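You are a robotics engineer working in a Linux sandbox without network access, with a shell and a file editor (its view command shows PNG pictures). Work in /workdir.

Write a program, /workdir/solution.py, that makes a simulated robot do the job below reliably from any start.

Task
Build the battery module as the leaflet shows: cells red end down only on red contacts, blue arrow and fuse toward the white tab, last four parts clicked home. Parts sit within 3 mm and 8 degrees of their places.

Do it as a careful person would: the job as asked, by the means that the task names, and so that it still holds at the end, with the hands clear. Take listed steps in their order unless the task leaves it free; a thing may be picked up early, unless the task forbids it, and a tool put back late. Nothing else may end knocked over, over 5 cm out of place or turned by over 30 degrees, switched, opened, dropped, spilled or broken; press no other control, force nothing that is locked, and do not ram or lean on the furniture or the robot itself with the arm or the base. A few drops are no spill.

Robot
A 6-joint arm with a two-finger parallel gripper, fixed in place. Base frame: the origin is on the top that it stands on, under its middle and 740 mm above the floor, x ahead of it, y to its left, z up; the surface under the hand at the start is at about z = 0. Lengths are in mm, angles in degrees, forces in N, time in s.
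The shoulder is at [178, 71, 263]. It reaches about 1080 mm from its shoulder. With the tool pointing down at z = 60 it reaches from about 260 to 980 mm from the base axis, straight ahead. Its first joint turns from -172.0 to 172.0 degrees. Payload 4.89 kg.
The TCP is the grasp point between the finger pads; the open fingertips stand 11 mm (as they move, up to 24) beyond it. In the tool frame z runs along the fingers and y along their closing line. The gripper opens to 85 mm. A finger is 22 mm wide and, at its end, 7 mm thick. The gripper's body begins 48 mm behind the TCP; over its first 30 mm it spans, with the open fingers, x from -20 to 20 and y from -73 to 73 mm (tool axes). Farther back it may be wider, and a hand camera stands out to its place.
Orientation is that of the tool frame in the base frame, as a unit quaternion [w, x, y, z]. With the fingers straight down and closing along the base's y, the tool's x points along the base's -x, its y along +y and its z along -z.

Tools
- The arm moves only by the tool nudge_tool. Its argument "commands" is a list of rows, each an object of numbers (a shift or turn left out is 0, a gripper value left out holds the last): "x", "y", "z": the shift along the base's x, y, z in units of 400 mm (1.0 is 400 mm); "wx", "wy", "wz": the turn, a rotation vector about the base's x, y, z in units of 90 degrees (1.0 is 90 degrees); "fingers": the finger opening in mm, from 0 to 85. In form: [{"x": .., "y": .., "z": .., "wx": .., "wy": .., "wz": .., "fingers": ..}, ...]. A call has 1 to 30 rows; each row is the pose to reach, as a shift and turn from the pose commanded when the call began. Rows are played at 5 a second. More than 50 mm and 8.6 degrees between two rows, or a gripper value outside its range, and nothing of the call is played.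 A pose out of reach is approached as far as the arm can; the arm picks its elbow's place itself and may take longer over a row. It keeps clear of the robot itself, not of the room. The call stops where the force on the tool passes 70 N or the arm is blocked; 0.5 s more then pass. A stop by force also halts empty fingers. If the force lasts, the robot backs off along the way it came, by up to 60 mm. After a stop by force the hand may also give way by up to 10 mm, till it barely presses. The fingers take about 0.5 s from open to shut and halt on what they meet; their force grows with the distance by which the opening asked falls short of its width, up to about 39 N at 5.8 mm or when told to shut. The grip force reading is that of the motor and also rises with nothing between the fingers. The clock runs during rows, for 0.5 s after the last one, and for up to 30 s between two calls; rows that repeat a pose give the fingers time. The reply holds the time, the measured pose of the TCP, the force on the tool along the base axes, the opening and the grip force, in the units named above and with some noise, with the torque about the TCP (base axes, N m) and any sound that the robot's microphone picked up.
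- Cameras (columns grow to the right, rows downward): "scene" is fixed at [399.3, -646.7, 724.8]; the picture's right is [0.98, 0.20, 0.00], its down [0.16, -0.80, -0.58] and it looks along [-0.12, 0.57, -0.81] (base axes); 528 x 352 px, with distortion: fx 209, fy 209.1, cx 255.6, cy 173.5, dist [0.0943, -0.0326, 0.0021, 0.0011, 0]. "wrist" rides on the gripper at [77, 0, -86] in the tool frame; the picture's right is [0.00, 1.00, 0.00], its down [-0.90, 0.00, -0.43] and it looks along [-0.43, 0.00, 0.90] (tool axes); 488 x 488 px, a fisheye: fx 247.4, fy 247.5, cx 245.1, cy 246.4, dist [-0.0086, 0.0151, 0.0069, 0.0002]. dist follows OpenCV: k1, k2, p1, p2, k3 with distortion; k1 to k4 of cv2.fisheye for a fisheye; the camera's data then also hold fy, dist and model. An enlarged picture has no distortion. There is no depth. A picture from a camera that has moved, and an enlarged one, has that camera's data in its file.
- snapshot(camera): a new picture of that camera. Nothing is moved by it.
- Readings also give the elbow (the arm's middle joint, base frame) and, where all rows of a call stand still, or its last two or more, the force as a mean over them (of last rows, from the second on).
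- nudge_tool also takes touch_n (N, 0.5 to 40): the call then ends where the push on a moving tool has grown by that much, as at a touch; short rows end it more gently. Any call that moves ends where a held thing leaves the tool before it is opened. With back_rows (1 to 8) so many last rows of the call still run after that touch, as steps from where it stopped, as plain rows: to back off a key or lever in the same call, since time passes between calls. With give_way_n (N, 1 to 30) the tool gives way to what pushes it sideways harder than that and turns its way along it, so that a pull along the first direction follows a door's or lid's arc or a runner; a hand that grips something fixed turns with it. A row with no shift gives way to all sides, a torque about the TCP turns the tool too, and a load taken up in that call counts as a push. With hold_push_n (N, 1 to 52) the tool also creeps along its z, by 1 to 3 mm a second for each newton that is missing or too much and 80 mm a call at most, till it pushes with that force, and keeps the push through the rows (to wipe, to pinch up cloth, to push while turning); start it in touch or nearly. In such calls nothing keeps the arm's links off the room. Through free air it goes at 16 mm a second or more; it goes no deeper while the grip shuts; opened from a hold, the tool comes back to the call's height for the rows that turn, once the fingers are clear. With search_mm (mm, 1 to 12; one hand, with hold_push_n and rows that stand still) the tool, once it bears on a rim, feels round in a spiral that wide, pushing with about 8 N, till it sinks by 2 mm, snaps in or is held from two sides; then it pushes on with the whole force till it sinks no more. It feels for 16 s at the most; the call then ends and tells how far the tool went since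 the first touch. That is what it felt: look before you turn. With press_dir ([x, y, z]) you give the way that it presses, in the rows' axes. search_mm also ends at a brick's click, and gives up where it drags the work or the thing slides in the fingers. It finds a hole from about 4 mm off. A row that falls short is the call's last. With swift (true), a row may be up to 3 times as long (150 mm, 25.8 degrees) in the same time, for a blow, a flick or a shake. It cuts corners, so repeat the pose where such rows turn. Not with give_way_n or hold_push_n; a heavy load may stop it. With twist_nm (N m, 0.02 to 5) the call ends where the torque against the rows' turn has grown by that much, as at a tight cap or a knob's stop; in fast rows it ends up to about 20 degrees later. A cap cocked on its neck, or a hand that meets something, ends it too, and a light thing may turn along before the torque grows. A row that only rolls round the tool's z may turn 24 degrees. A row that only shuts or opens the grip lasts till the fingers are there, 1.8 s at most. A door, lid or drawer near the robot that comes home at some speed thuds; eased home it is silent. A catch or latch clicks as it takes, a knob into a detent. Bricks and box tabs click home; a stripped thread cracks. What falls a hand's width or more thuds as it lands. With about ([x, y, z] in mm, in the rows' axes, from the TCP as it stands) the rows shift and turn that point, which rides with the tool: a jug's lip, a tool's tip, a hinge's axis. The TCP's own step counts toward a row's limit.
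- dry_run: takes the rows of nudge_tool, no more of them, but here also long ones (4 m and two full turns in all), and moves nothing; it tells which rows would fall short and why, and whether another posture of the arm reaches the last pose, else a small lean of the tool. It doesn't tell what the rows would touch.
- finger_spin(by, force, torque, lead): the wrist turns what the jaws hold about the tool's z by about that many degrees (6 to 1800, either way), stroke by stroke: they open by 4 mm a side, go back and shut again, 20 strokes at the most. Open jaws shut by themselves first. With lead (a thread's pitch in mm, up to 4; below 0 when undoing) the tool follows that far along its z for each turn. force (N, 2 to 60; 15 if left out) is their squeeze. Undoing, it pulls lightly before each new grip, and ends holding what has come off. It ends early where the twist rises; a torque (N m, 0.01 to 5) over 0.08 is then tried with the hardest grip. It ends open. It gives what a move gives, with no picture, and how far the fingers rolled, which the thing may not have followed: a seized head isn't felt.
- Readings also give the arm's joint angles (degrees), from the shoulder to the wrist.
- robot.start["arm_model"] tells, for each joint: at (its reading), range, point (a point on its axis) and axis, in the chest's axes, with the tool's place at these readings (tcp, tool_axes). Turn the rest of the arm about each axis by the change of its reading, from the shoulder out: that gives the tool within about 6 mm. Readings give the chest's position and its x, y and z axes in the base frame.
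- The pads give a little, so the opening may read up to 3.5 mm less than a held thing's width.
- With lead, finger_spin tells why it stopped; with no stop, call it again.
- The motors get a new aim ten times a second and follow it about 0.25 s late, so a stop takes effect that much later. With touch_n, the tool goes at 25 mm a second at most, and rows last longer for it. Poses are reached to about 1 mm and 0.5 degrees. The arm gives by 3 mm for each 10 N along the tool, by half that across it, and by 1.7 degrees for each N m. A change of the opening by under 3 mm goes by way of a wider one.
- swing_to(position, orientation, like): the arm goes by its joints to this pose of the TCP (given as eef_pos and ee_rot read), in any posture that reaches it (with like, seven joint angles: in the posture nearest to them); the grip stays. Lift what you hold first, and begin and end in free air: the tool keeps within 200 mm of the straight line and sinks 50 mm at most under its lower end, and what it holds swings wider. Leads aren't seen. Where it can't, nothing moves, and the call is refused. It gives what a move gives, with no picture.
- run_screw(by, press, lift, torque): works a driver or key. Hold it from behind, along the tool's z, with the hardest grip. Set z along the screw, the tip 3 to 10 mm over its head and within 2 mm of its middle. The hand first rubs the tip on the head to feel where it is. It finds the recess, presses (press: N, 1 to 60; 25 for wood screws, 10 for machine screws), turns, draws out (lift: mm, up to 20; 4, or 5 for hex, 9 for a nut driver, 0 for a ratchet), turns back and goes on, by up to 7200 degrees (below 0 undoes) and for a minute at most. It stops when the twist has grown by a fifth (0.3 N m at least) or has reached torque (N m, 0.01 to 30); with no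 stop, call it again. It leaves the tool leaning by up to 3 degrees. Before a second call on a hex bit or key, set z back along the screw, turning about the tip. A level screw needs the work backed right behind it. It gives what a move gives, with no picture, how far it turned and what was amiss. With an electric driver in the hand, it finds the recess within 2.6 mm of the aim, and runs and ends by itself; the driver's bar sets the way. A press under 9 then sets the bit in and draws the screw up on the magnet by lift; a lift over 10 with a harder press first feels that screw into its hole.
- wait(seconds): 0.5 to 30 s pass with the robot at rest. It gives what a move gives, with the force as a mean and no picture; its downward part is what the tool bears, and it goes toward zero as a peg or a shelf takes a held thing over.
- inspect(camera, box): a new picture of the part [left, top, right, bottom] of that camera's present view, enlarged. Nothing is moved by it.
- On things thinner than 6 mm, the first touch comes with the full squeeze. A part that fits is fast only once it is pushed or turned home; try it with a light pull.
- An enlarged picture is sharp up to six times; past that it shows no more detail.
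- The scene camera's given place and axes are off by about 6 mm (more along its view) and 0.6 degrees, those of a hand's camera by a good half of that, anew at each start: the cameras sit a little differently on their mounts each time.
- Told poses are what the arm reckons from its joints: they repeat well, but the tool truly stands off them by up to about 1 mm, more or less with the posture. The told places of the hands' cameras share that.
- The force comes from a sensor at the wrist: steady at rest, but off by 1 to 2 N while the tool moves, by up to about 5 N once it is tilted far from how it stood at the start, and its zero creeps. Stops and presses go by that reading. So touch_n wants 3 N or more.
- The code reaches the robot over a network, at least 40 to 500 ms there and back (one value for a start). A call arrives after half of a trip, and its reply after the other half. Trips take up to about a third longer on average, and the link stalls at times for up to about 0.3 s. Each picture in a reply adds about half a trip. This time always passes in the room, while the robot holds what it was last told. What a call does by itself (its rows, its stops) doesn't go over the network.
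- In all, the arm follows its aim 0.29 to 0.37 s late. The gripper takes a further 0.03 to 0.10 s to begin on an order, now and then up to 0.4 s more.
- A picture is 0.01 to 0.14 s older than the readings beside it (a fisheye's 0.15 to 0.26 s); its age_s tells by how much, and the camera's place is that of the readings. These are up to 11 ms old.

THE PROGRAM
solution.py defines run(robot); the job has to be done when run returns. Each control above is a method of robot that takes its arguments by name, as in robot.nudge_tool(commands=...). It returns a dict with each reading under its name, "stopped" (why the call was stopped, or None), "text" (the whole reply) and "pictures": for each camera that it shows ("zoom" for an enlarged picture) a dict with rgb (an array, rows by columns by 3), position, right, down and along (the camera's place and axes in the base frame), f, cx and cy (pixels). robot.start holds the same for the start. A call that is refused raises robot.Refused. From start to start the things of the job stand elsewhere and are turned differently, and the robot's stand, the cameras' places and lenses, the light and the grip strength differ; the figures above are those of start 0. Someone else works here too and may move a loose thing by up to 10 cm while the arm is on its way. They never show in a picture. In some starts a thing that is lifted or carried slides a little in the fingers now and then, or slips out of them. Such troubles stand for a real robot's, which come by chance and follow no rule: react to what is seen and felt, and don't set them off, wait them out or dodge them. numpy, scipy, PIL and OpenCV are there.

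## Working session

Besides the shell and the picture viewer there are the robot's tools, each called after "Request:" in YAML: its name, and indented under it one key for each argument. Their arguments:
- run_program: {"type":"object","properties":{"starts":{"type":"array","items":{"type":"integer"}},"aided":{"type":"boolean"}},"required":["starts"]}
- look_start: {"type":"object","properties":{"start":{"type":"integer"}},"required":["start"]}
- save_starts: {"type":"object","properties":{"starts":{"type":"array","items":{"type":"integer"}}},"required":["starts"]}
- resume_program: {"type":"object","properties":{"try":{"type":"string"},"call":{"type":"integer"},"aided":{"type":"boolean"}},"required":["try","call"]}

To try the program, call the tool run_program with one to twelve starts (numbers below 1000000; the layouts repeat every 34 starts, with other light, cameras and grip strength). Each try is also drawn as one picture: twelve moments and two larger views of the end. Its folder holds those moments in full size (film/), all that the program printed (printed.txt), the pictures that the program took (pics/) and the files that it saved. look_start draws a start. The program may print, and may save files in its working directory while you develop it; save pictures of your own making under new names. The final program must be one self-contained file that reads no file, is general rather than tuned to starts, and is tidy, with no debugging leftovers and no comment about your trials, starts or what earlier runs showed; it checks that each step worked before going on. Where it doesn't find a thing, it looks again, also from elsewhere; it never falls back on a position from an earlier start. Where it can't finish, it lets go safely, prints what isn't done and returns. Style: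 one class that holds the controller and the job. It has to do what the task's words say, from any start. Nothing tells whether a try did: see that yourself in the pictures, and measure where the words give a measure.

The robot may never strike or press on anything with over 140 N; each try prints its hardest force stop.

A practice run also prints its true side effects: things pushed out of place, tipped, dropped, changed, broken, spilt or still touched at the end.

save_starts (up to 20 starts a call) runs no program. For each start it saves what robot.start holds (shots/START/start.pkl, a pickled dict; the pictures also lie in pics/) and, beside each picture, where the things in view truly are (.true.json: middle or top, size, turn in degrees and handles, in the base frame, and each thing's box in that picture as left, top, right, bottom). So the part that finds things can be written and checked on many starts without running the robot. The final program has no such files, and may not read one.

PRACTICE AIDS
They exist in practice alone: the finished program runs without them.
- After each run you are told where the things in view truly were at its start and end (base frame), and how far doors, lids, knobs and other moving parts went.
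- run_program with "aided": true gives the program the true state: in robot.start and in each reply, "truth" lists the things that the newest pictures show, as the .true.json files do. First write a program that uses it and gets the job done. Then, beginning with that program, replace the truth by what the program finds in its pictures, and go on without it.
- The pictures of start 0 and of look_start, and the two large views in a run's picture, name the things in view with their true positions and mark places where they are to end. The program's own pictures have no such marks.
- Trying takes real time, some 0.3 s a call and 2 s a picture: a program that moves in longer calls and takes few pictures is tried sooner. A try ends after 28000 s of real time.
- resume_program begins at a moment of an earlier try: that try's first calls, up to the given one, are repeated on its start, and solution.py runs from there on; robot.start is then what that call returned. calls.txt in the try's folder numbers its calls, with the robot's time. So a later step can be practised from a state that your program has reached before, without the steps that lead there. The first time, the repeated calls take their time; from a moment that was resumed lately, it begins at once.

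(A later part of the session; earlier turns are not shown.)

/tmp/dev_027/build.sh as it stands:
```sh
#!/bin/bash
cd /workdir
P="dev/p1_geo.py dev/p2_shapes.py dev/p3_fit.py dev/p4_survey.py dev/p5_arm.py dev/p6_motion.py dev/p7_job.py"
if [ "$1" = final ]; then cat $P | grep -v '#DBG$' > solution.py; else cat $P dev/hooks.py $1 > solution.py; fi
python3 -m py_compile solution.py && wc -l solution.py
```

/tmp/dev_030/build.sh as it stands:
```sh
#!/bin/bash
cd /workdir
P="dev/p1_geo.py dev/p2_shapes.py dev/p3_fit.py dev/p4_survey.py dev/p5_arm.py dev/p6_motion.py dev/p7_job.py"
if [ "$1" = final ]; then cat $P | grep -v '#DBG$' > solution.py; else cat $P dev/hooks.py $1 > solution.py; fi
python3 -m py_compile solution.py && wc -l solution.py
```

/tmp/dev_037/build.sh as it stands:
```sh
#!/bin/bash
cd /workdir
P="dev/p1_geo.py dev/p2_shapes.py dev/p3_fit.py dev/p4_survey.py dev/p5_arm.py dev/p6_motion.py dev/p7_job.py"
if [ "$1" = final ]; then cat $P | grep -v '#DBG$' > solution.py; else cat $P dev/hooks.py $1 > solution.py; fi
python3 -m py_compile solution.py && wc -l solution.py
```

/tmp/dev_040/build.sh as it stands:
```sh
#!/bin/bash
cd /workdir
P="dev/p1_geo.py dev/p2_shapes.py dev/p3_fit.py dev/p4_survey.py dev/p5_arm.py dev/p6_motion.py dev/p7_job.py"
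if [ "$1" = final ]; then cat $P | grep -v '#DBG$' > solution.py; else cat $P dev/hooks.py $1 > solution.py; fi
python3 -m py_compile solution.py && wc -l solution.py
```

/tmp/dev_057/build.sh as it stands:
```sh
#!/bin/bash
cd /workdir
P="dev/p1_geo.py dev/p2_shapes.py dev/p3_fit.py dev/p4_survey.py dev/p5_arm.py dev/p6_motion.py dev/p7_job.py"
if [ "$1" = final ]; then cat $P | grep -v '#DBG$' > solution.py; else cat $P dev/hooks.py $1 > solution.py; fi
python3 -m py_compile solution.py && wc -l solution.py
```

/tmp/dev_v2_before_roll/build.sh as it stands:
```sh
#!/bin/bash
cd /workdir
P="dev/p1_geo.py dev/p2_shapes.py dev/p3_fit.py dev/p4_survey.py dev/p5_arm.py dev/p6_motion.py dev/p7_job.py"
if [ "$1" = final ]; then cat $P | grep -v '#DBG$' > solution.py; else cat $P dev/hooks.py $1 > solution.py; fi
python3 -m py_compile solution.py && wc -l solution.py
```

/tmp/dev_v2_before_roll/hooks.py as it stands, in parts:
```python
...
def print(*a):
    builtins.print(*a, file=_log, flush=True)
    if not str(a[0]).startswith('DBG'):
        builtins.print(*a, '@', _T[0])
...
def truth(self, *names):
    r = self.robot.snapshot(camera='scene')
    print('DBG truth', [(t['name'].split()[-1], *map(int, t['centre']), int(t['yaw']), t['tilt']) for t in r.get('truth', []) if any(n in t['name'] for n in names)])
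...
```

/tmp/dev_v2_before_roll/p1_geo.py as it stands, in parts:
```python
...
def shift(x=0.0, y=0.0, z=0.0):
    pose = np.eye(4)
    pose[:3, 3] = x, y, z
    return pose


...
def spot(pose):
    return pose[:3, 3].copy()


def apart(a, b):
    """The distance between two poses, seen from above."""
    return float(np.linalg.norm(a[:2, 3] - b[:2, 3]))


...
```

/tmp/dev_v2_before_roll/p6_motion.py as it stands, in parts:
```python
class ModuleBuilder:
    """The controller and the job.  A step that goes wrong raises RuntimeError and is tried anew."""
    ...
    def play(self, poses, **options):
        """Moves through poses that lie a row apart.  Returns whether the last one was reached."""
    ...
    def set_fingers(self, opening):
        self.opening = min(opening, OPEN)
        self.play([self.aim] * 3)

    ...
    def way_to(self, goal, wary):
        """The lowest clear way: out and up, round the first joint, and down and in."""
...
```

Request:
run_program:
  starts: [310,311,312,313,314,502]
  aided: true

```text
start 310: the program ran to its end; ended at 740 s after 435 calls; force stops 0; side effects: none; picture: runs/058_start310/film.png
truly, at the start (base frame, mm): green battery cell middle [804.0, -234.0, 39.0], turned 8.0 degrees; green battery cell middle [736.0, -284.0, 39.0], turned 153.0 degrees; green battery cell middle [685.0, -293.0, 39.0], turned 176.0 degrees; green battery cell middle [607.0, -368.0, 33.0], turned 82.0 degrees; green battery cell middle [752.0, -224.0, 39.0], turned -138.0 degrees; green battery cell middle [700.0, -233.0, 39.0], turned -115.0 degrees; green battery cell middle [551.0, -130.0, 33.0], turned -127.0 degrees; bus plate middle [309.0, -182.0, 27.0], turned -49.0 degrees; spacer sleeve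 middle [465.0, -161.0, 13.0], turned 67.0 degrees; guard board middle [366.0, -399.0, 17.0], turned 97.0 degrees; retainer cap middle [248.0, -409.0, 9.0], turned 128.0 degrees; orange fuse middle [406.0, -208.0, 5.0], turned 97.0 degrees; module case middle [721.0, -436.0, 68.0], turned -13.0 degrees; module lid middle [481.0, -457.0, 7.0], turned 115.0 degrees; cell rack middle [705.0, -261.0, 9.0], turned -170.0 degrees; contact base middle [500.0, -306.0, 22.0], turned 180.0 degrees
truly, at the end (base frame, mm): green battery cell middle [499.0, -310.0, 48.0], turned -20.0 degrees; green battery cell middle [476.0, -324.0, 48.0], turned 45.0 degrees; green battery cell middle [500.0, -337.0, 48.0], turned 176.0 degrees; green battery cell middle [476.0, -297.0, 48.0], turned 82.0 degrees; green battery cell middle [524.0, -323.0, 48.0], turned -86.0 degrees; green battery cell middle [500.0, -283.0, 48.0], turned -35.0 degrees; green battery cell middle [523.0, -296.0, 48.0], turned -174.0 degrees; bus plate middle [309.0, -182.0, 27.0], turned -49.0 degrees; spacer sleeve middle [465.0, -161.0, 13.0], turned 67.0 degrees; guard board middle [366.0, -399.0, 17.0], turned 97.0 degrees; retainer cap middle [248.0, -409.0, 9.0], turned 128.0 degrees; orange fuse middle [406.0, -208.0, 5.0], turned 97.0 degrees; module case middle [721.0, -436.0, 68.0], turned -13.0 degrees; module lid middle [481.0, -457.0, 7.0], turned 115.0 degrees; contact base middle [500.0, -307.0, 22.0], turned -180.0 degrees; board rest middle [350.0, -360.0, 5.0], turned -180.0 degrees
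Trouble: injected at cell 3, down. @ 190.2
Trouble: the cell has left the fingers. @ 341.2
Trouble: injected at cell 4, side. @ 396.6
Trouble: injected at cell 5, down. @ 585.3
cells built @ 735.1

start 311: the program ran to its end; ended at 548 s after 349 calls; force stops 0; side effects: none; picture: runs/058_start311/film.png
truly, at the start (base frame, mm): green battery cell middle [910.0, -297.0, 13.0], turned -98.0 degrees; green battery cell middle [823.0, -377.0, 13.0], turned 2.0 degrees; green battery cell middle [742.0, -313.0, 39.0], turned 164.0 degrees; green battery cell middle [590.0, -297.0, 33.0], turned -115.0 degrees; green battery cell middle [807.0, -87.0, 33.0], turned -161.0 degrees; green battery cell middle [770.0, -258.0, 39.0], turned -127.0 degrees; green battery cell middle [718.0, -256.0, 39.0], turned -104.0 degrees; bus plate middle [401.0, -153.0, 27.0], turned 115.0 degrees; spacer sleeve middle [87.0, -413.0, 13.0], turned -103.0 degrees; guard board middle [459.0, -493.0, 10.0], turned 7.0 degrees; retainer cap middle [103.0, -361.0, 9.0], turned -64.0 degrees; orange fuse middle [279.0, -128.0, 5.0], turned 50.0 degrees; module case middle [721.0, -451.0, 68.0], turned -25.0 degrees; module lid middle [243.0, -402.0, 7.0], turned -173.0 degrees; contact base middle [500.0, -306.0, 22.0], turned 180.0 degrees; cell rack middle [769.0, -286.0, 9.0], turned 178.0 degrees
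truly, at the end (base frame, mm): green battery cell middle [477.0, -324.0, 48.0], turned 153.0 degrees; green battery cell middle [501.0, -283.0, 48.0], turned -41.0 degrees; green battery cell middle [524.0, -297.0, 48.0], turned 103.0 degrees; green battery cell middle [477.0, -297.0, 48.0], turned -128.0 degrees; green battery cell middle [500.0, -310.0, 48.0], turned 168.0 degrees; green battery cell middle [523.0, -323.0, 48.0], turned -164.0 degrees; green battery cell middle [500.0, -337.0, 48.0], turned -120.0 degrees; bus plate middle [401.0, -153.0, 27.0], turned 115.0 degrees; spacer sleeve middle [87.0, -413.0, 13.0], turned -103.0 degrees; guard board middle [459.0, -493.0, 10.0], turned 7.0 degrees; retainer cap middle [103.0, -361.0, 9.0], turned -64.0 degrees; orange fuse middle [279.0, -128.0, 5.0], turned 50.0 degrees; module case middle [797.0, -513.0, 68.0], turned -26.0 degrees; module lid middle [243.0, -402.0, 7.0], turned -173.0 degrees; contact base middle [500.0, -307.0, 22.0], turned 180.0 degrees; board rest middle [350.0, -360.0, 5.0], turned 180.0 degrees
Trouble: injected at cell 3, down. @ 166.1
Trouble: injected at cell 5, down. @ 403.7
cells built @ 543.8

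start 312: the program ran to its end; ended at 629 s after 404 calls; force stops 0; side effects: none; picture: runs/058_start312/film.png
truly, at the start (base frame, mm): green battery cell middle [899.0, -280.0, 33.0], turned -92.0 degrees; green battery cell middle [853.0, -195.0, 39.0], turned 133.0 degrees; green battery cell middle [801.0, -186.0, 39.0], turned 156.0 degrees; green battery cell middle [727.0, -334.0, 33.0], turned -171.0 degrees; green battery cell middle [888.0, -144.0, 39.0], turned -158.0 degrees; green battery cell middle [837.0, -135.0, 39.0], turned -135.0 degrees; green battery cell middle [786.0, -126.0, 39.0], turned -112.0 degrees; bus plate middle [495.0, -82.0, 27.0], turned -52.0 degrees; spacer sleeve middle [313.0, -156.0, 13.0], turned 84.0 degrees; guard board middle [367.0, -431.0, 10.0], turned -165.0 degrees; retainer cap middle [284.0, -408.0, 9.0], turned -178.0 degrees; orange fuse middle [468.0, -242.0, 10.0], turned 2.0 degrees; module case middle [524.0, -404.0, 68.0], turned 0.0 degrees; module lid middle [195.0, -459.0, 7.0], turned -9.0 degrees; contact base middle [550.0, -256.0, 22.0], turned 180.0 degrees; cell rack middle [832.0, -162.0, 9.0], turned 170.0 degrees
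truly, at the end (base frame, mm): green battery cell middle [574.0, -274.0, 48.0], turned -138.0 degrees; green battery cell middle [551.0, -233.0, 48.0], turned 170.0 degrees; green battery cell middle [550.0, -287.0, 48.0], turned 140.0 degrees; green battery cell middle [527.0, -247.0, 48.0], turned -172.0 degrees; green battery cell middle [550.0, -260.0, 48.0], turned 168.0 degrees; green battery cell middle [527.0, -273.0, 48.0], turned -140.0 degrees; green battery cell middle [574.0, -247.0, 48.0], turned -158.0 degrees; bus plate middle [495.0, -82.0, 27.0], turned -52.0 degrees; spacer sleeve middle [313.0, -156.0, 13.0], turned 84.0 degrees; guard board middle [367.0, -431.0, 10.0], turned -165.0 degrees; retainer cap middle [284.0, -408.0, 9.0], turned -178.0 degrees; orange fuse middle [468.0, -242.0, 10.0], turned 2.0 degrees; module case middle [524.0, -404.0, 68.0], turned 0.0 degrees; module lid middle [195.0, -459.0, 7.0], turned -9.0 degrees; contact base middle [550.0, -257.0, 22.0], turned 180.0 degrees; board rest middle [400.0, -310.0, 5.0], turned 180.0 degrees
Trouble: injected at cell 3, down. @ 174.7
Trouble: injected at cell 4, side. @ 313.3
Trouble: injected at cell 5, down. @ 486.6
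cells built @ 624.4

start 313: the program ran to its end; ended at 781 s after 459 calls; force stops 0; side effects: none; picture: runs/058_start313/film.png
truly, at the start (base frame, mm): green battery cell middle [929.0, -268.0, 13.0], turned 94.0 degrees; green battery cell middle [815.0, -291.0, 39.0], turned 142.0 degrees; green battery cell middle [763.0, -291.0, 39.0], turned 165.0 degrees; green battery cell middle [405.0, -347.0, 33.0], turned 60.0 degrees; green battery cell middle [842.0, -236.0, 39.0], turned -149.0 degrees; green battery cell middle [790.0, -235.0, 39.0], turned -126.0 degrees; green battery cell middle [639.0, -267.0, 33.0], turned -80.0 degrees; bus plate middle [487.0, -131.0, 27.0], turned 98.0 degrees; spacer sleeve middle [315.0, -226.0, 13.0], turned 63.0 degrees; guard board middle [609.0, -449.0, 10.0], turned 178.0 degrees; retainer cap middle [453.0, -453.0, 9.0], turned 143.0 degrees; orange fuse middle [81.0, -401.0, 5.0], turned -27.0 degrees; module case middle [727.0, -443.0, 68.0], turned -94.0 degrees; module lid middle [192.0, -469.0, 7.0], turned 104.0 degrees; contact base middle [500.0, -306.0, 22.0], turned 180.0 degrees; cell rack middle [789.0, -263.0, 9.0], turned 179.0 degrees
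truly, at the end (base frame, mm): green battery cell middle [500.0, -283.0, 48.0], turned 65.0 degrees; green battery cell middle [524.0, -324.0, 48.0], turned -49.0 degrees; green battery cell middle [524.0, -298.0, 48.0], turned -179.0 degrees; green battery cell middle [477.0, -297.0, 48.0], turned 73.0 degrees; green battery cell middle [500.0, -310.0, 48.0], turned -176.0 degrees; green battery cell middle [476.0, -323.0, 48.0], turned -136.0 degrees; green battery cell middle [499.0, -338.0, 48.0], turned -91.0 degrees; bus plate middle [487.0, -131.0, 27.0], turned 98.0 degrees; spacer sleeve middle [315.0, -226.0, 13.0], turned 63.0 degrees; guard board middle [609.0, -449.0, 10.0], turned 178.0 degrees; retainer cap middle [453.0, -453.0, 9.0], turned 143.0 degrees; module case middle [727.0, -443.0, 68.0], turned -94.0 degrees; module lid middle [192.0, -469.0, 7.0], turned 104.0 degrees; contact base middle [500.0, -307.0, 22.0], turned 179.0 degrees; board rest middle [350.0, -360.0, 5.0], turned 180.0 degrees; fuse block middle [245.0, -295.0, 9.0], turned 180.0 degrees
Trouble: the cell has left the fingers. @ 90.8
Trouble: the cell does not sit in its place. @ 119.4
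Trouble: the cell has left the fingers. @ 224.0
Trouble: injected at cell 3, down. @ 280.1
Trouble: injected at cell 4, side. @ 433.7
Trouble: injected at cell 5, down. @ 623.5
cells built @ 775.4

start 314: the program ran to its end; ended at 746 s after 404 calls; force stops 0; side effects: none; picture: runs/058_start314/film.png
truly, at the start (base frame, mm): green battery cell middle [383.0, -191.0, 33.0], turned 17.0 degrees; green battery cell middle [384.0, -343.0, 33.0], turned 19.0 degrees; green battery cell middle [269.0, -383.0, 39.0], turned -101.0 degrees; green battery cell middle [397.0, -676.0, 33.0], turned 81.0 degrees; green battery cell middle [219.0, -277.0, 39.0], turned -175.0 degrees; green battery cell middle [212.0, -360.0, 39.0], turned -32.0 degrees; green battery cell middle [214.0, -411.0, 39.0], turned -9.0 degrees; bus plate middle [69.0, -682.0, 27.0], turned 2.0 degrees; spacer sleeve middle [246.0, -782.0, 13.0], turned -148.0 degrees; guard board middle [206.0, -927.0, 10.0], turned -36.0 degrees; retainer cap middle [133.0, -610.0, 9.0], turned 104.0 degrees; orange fuse middle [430.0, -731.0, 5.0], turned 32.0 degrees; module case middle [418.0, -458.0, 68.0], turned -4.0 degrees; module lid middle [435.0, -850.0, 7.0], turned -112.0 degrees; cell rack middle [240.0, -358.0, 9.0], turned -87.0 degrees; contact base middle [306.0, -600.0, 22.0], turned -90.0 degrees
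truly, at the end (base frame, mm): green battery cell middle [311.0, -600.0, 48.0], turned -9.0 degrees; green battery cell middle [324.0, -577.0, 48.0], turned 25.0 degrees; green battery cell middle [297.0, -576.0, 48.0], turned -101.0 degrees; green battery cell middle [297.0, -625.0, 48.0], turned 80.0 degrees; green battery cell middle [324.0, -624.0, 48.0], turned 72.0 degrees; green battery cell middle [284.0, -600.0, 48.0], turned -141.0 degrees; green battery cell middle [338.0, -601.0, 48.0], turned 5.0 degrees; bus plate middle [69.0, -682.0, 27.0], turned 2.0 degrees; spacer sleeve middle [246.0, -782.0, 13.0], turned -148.0 degrees; guard board middle [206.0, -927.0, 10.0], turned -36.0 degrees; retainer cap middle [133.0, -610.0, 9.0], turned 104.0 degrees; orange fuse middle [430.0, -731.0, 5.0], turned 32.0 degrees; module case middle [418.0, -458.0, 68.0], turned -4.0 degrees; module lid middle [435.0, -850.0, 7.0], turned -112.0 degrees; contact base middle [307.0, -600.0, 22.0], turned -90.0 degrees; board rest middle [360.0, -750.0, 5.0], turned -90.0 degrees
Trouble: injected at cell 3, down. @ 207.8
Trouble: injected at cell 4, side. @ 366.8
Trouble: injected at cell 5, down. @ 576.4
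cells built @ 740.3

start 502: the program ran to its end; ended at 756 s after 495 calls; force stops 0; side effects: none; picture: runs/058_start502/film.png
truly, at the start (base frame, mm): green battery cell middle [914.0, -271.0, 33.0], turned -115.0 degrees; green battery cell middle [786.0, -326.0, 39.0], turned 138.0 degrees; green battery cell middle [734.0, -322.0, 39.0], turned 161.0 degrees; green battery cell middle [612.0, -332.0, 33.0], turned -135.0 degrees; green battery cell middle [817.0, -273.0, 39.0], turned -153.0 degrees; green battery cell middle [645.0, -146.0, 33.0], turned -23.0 degrees; green battery cell middle [713.0, -264.0, 39.0], turned -107.0 degrees; bus plate middle [394.0, -176.0, 27.0], turned -31.0 degrees; spacer sleeve middle [166.0, -378.0, 13.0], turned 172.0 degrees; guard board middle [518.0, -449.0, 10.0], turned 120.0 degrees; retainer cap middle [229.0, -158.0, 9.0], turned 32.0 degrees; orange fuse middle [242.0, -220.0, 5.0], turned 143.0 degrees; module case middle [812.0, -439.0, 68.0], turned -159.0 degrees; module lid middle [271.0, -463.0, 7.0], turned 158.0 degrees; contact base middle [500.0, -306.0, 22.0], turned 180.0 degrees; board rest middle [350.0, -360.0, 5.0], turned 180.0 degrees
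truly, at the end (base frame, mm): green battery cell middle [501.0, -310.0, 48.0], turned -137.0 degrees; green battery cell middle [524.0, -324.0, 48.0], turned -141.0 degrees; green battery cell middle [500.0, -283.0, 48.0], turned 26.0 degrees; green battery cell middle [477.0, -297.0, 48.0], turned -147.0 degrees; green battery cell middle [477.0, -324.0, 48.0], turned -168.0 degrees; green battery cell middle [523.0, -297.0, 48.0], turned -68.0 degrees; green battery cell middle [501.0, -337.0, 48.0], turned -122.0 degrees; bus plate middle [394.0, -176.0, 27.0], turned -31.0 degrees; spacer sleeve middle [166.0, -378.0, 13.0], turned 172.0 degrees; guard board middle [518.0, -449.0, 10.0], turned 120.0 degrees; retainer cap middle [229.0, -158.0, 9.0], turned 32.0 degrees; orange fuse middle [242.0, -220.0, 5.0], turned 143.0 degrees; module case middle [812.0, -439.0, 68.0], turned -159.0 degrees; module lid middle [271.0, -463.0, 7.0], turned 158.0 degrees; contact base middle [500.0, -307.0, 22.0], turned -180.0 degrees; board rest middle [350.0, -360.0, 5.0], turned 180.0 degrees
Trouble: the cell has left the fingers. @ 168.0
Trouble: the cell has left the fingers. @ 218.0
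Trouble: injected at cell 3, down. @ 266.9
Trouble: the cell has left the fingers. @ 397.6
Trouble: injected at cell 4, side. @ 447.9
Trouble: injected at cell 5, down. @ 618.8
cells built @ 751.6
```

```bash
cd /workdir && ls -la dev/x_* ; for f in dev/x_*.py; do echo "== $f"; head -c 700 $f; echo; done | head -150
```

```text
-rw-r--r-- 1 agent agent  474 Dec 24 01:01 dev/x_425.py
-rw-r--r-- 1 agent agent  702 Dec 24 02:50 dev/x_midflip.py
-rw-r--r-- 1 agent agent 1532 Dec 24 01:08 dev/x_stress.py
-rw-r--r-- 1 agent agent  744 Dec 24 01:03 dev/x_wiggle.py
== dev/x_425.py


def run(robot):
    robot.start = {**robot.start, 'pictures': robot.snapshot(camera='wrist')['pictures']}
    self = ModuleBuilder(robot)
    self.base = standing(550.3, -260.4, 0, 90)
    for step in STEPS:
        self.built.append(thing_at(step.kind, self.goals_for(step)[0]))
    self.steps, self.snaps, self.opening = [], 3, 0.0
    self.back_off(30)
    self.persist(self.secure)
    print('snaps', self.snaps)
    self.park()
    truth(self, 'lid', 'case', 'base')

== dev/x_midflip.py


_sd, _FAULTS = ModuleBuilder.set_down, {}
def _sdf(self, pose):
    n = len(self.built)
    if self.held.kind == 'cell' and n not in _FAULTS and self.held.grip.lean in (50, 38, -42):
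        if rest_of(pose) == (SIDE if n == 4 else DOWN):
            _FAULTS[n] = 1
            self.look_in_hand()
            raise RuntimeError(f'injected at cell {n}, {rest_of(pose)}')
    return _sd(self, pose)
ModuleBuilder.set_down = _sdf
def _run(self):
    try:
        self.persist(self.set_up)
        while len(self.built) < 7:
            self.persist(self.build)
        print('cells built')
    except RuntimeError as trouble:
        print('Given up', trouble)
    self.park()
ModuleBuilder.run = _ru
== dev/x_stress.py


def wiggle(self, point, load):
    self.opening = 0.0
    goals = [hand(*point[:2], point[2] + 10 + tip_length(0), bearing(self.base[:3, 0]) + yaw) for yaw in (0, 180)]
    self.travel(*(goals[k] for k in np.argsort(self.effort(goals))))
    self.move(shift(z=-5) @ self.aim, 8)
    snaps, zero = self.snaps, self.force
    self.creep(self.aim[2, 3] - 12, load, zero)
    centre = self.aim
    for k in range(24):
        if self.snaps < snaps:
            break
        self.play([shift(*polar(0.8 + 0.1 * k, 137 * k)) @ centre])
        print('DBG wiggle', k, self.force - zero)
    self.ease_off()
    self.back_off(30)
    print('wiggled: snaps', self.snaps)


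_secure, _clasp, MODE = ModuleBui
== dev/x_wiggle.py


def wiggle(self, load):
    point, self.opening = spot(self.built[-1].pose) + [0, 0, 14], 0.0
    goals = [hand(*point[:2], point[2] + 10 + tip_length(0), bearing(self.base[:3, 0]) + yaw) for yaw in (0, 180)]
    self.travel(*(goals[k] for k in np.argsort(self.effort(goals))))
    self.move(shift(z=-5) @ self.aim, 8)
    snaps, zero = self.snaps, self.force
    self.creep(self.aim[2, 3] - 12, load, zero)
    centre = self.aim
    for k in range(24):
        if self.snaps < snaps:
            break
        snaps = self.snaps
        self.play([shift(*polar(0.8 + 0.08 * k, 137 * k)) @ centre])
        print('DBG wiggle', k, self.force - zero)
    self.ease_off()
    self.back_off(30)
    pri
```

```bash
cd /workdir && cat > dev/x_faults.py <<'E'


_PLAN = {}
def _fault(self, name):
    if not _PLAN:
        rng = np.random.default_rng(int(np.asarray(self.robot.start['pictures']['wrist']['rgb']).sum()))
        order = rng.permutation(range(7, 14))
        _PLAN.update({(int(n), f): rng.uniform(0.1, 1.0) for n, f in zip(order, ('slip', 'slip', 'hand', 'hand', 'noin'))})
        _PLAN['made'] = 1
        print('plan', {k: round(v, 2) for k, v in _PLAN.items()})
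    return _PLAN.pop((len(self.built), name), None)
_travel = ModuleBuilder.travel
def _tv(self, *goals):
    share = _fault(self, 'slip') if self.held else None
    way = self.way_to(goals[0], True) if share else None
    if way:
        self.play(way[:max(1, int(share * len(way)))])
        held, self.held = self.held, None
        print('forced drop', held.kind, spot(self.tool @ held.in_hand), 'from base', round(apart(self.tool @ held.in_hand, self.base)))
        self.set_fingers(self.gap + 12)
        self.set_fingers(0.0)
        if self.gap > 2.5:
            self.set_fingers(40)
        truth(self, held.kind.split()[-1])
        raise RuntimeError(f'the {held.kind} was dropped')
    return _travel(self, *goals)
ModuleBuilder.travel = _tv
_lih = ModuleBuilder.look_in_hand
def _lh(self):
    if _fault(self, 'hand'):
        held = self.held
        held.in_hand, held.doubt = shift(z=15) @ held.as_taken, 25.0
        raise RuntimeError(f'injected: the {held.kind} is not to be made out')
    return _lih(self)
ModuleBuilder.look_in_hand = _lh
_enter = ModuleBuilder.enter
def _en(self, step, tool, way, unloaded):
    if _fault(self, 'noin'):
        raise RuntimeError(f'injected: the {step.kind} does not go in')
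    return _enter(self, step, tool, way, unloaded)
ModuleBuilder.enter = _en
E
dev/build.sh dev/x_faults.py
```

```text
2005 solution.py
```

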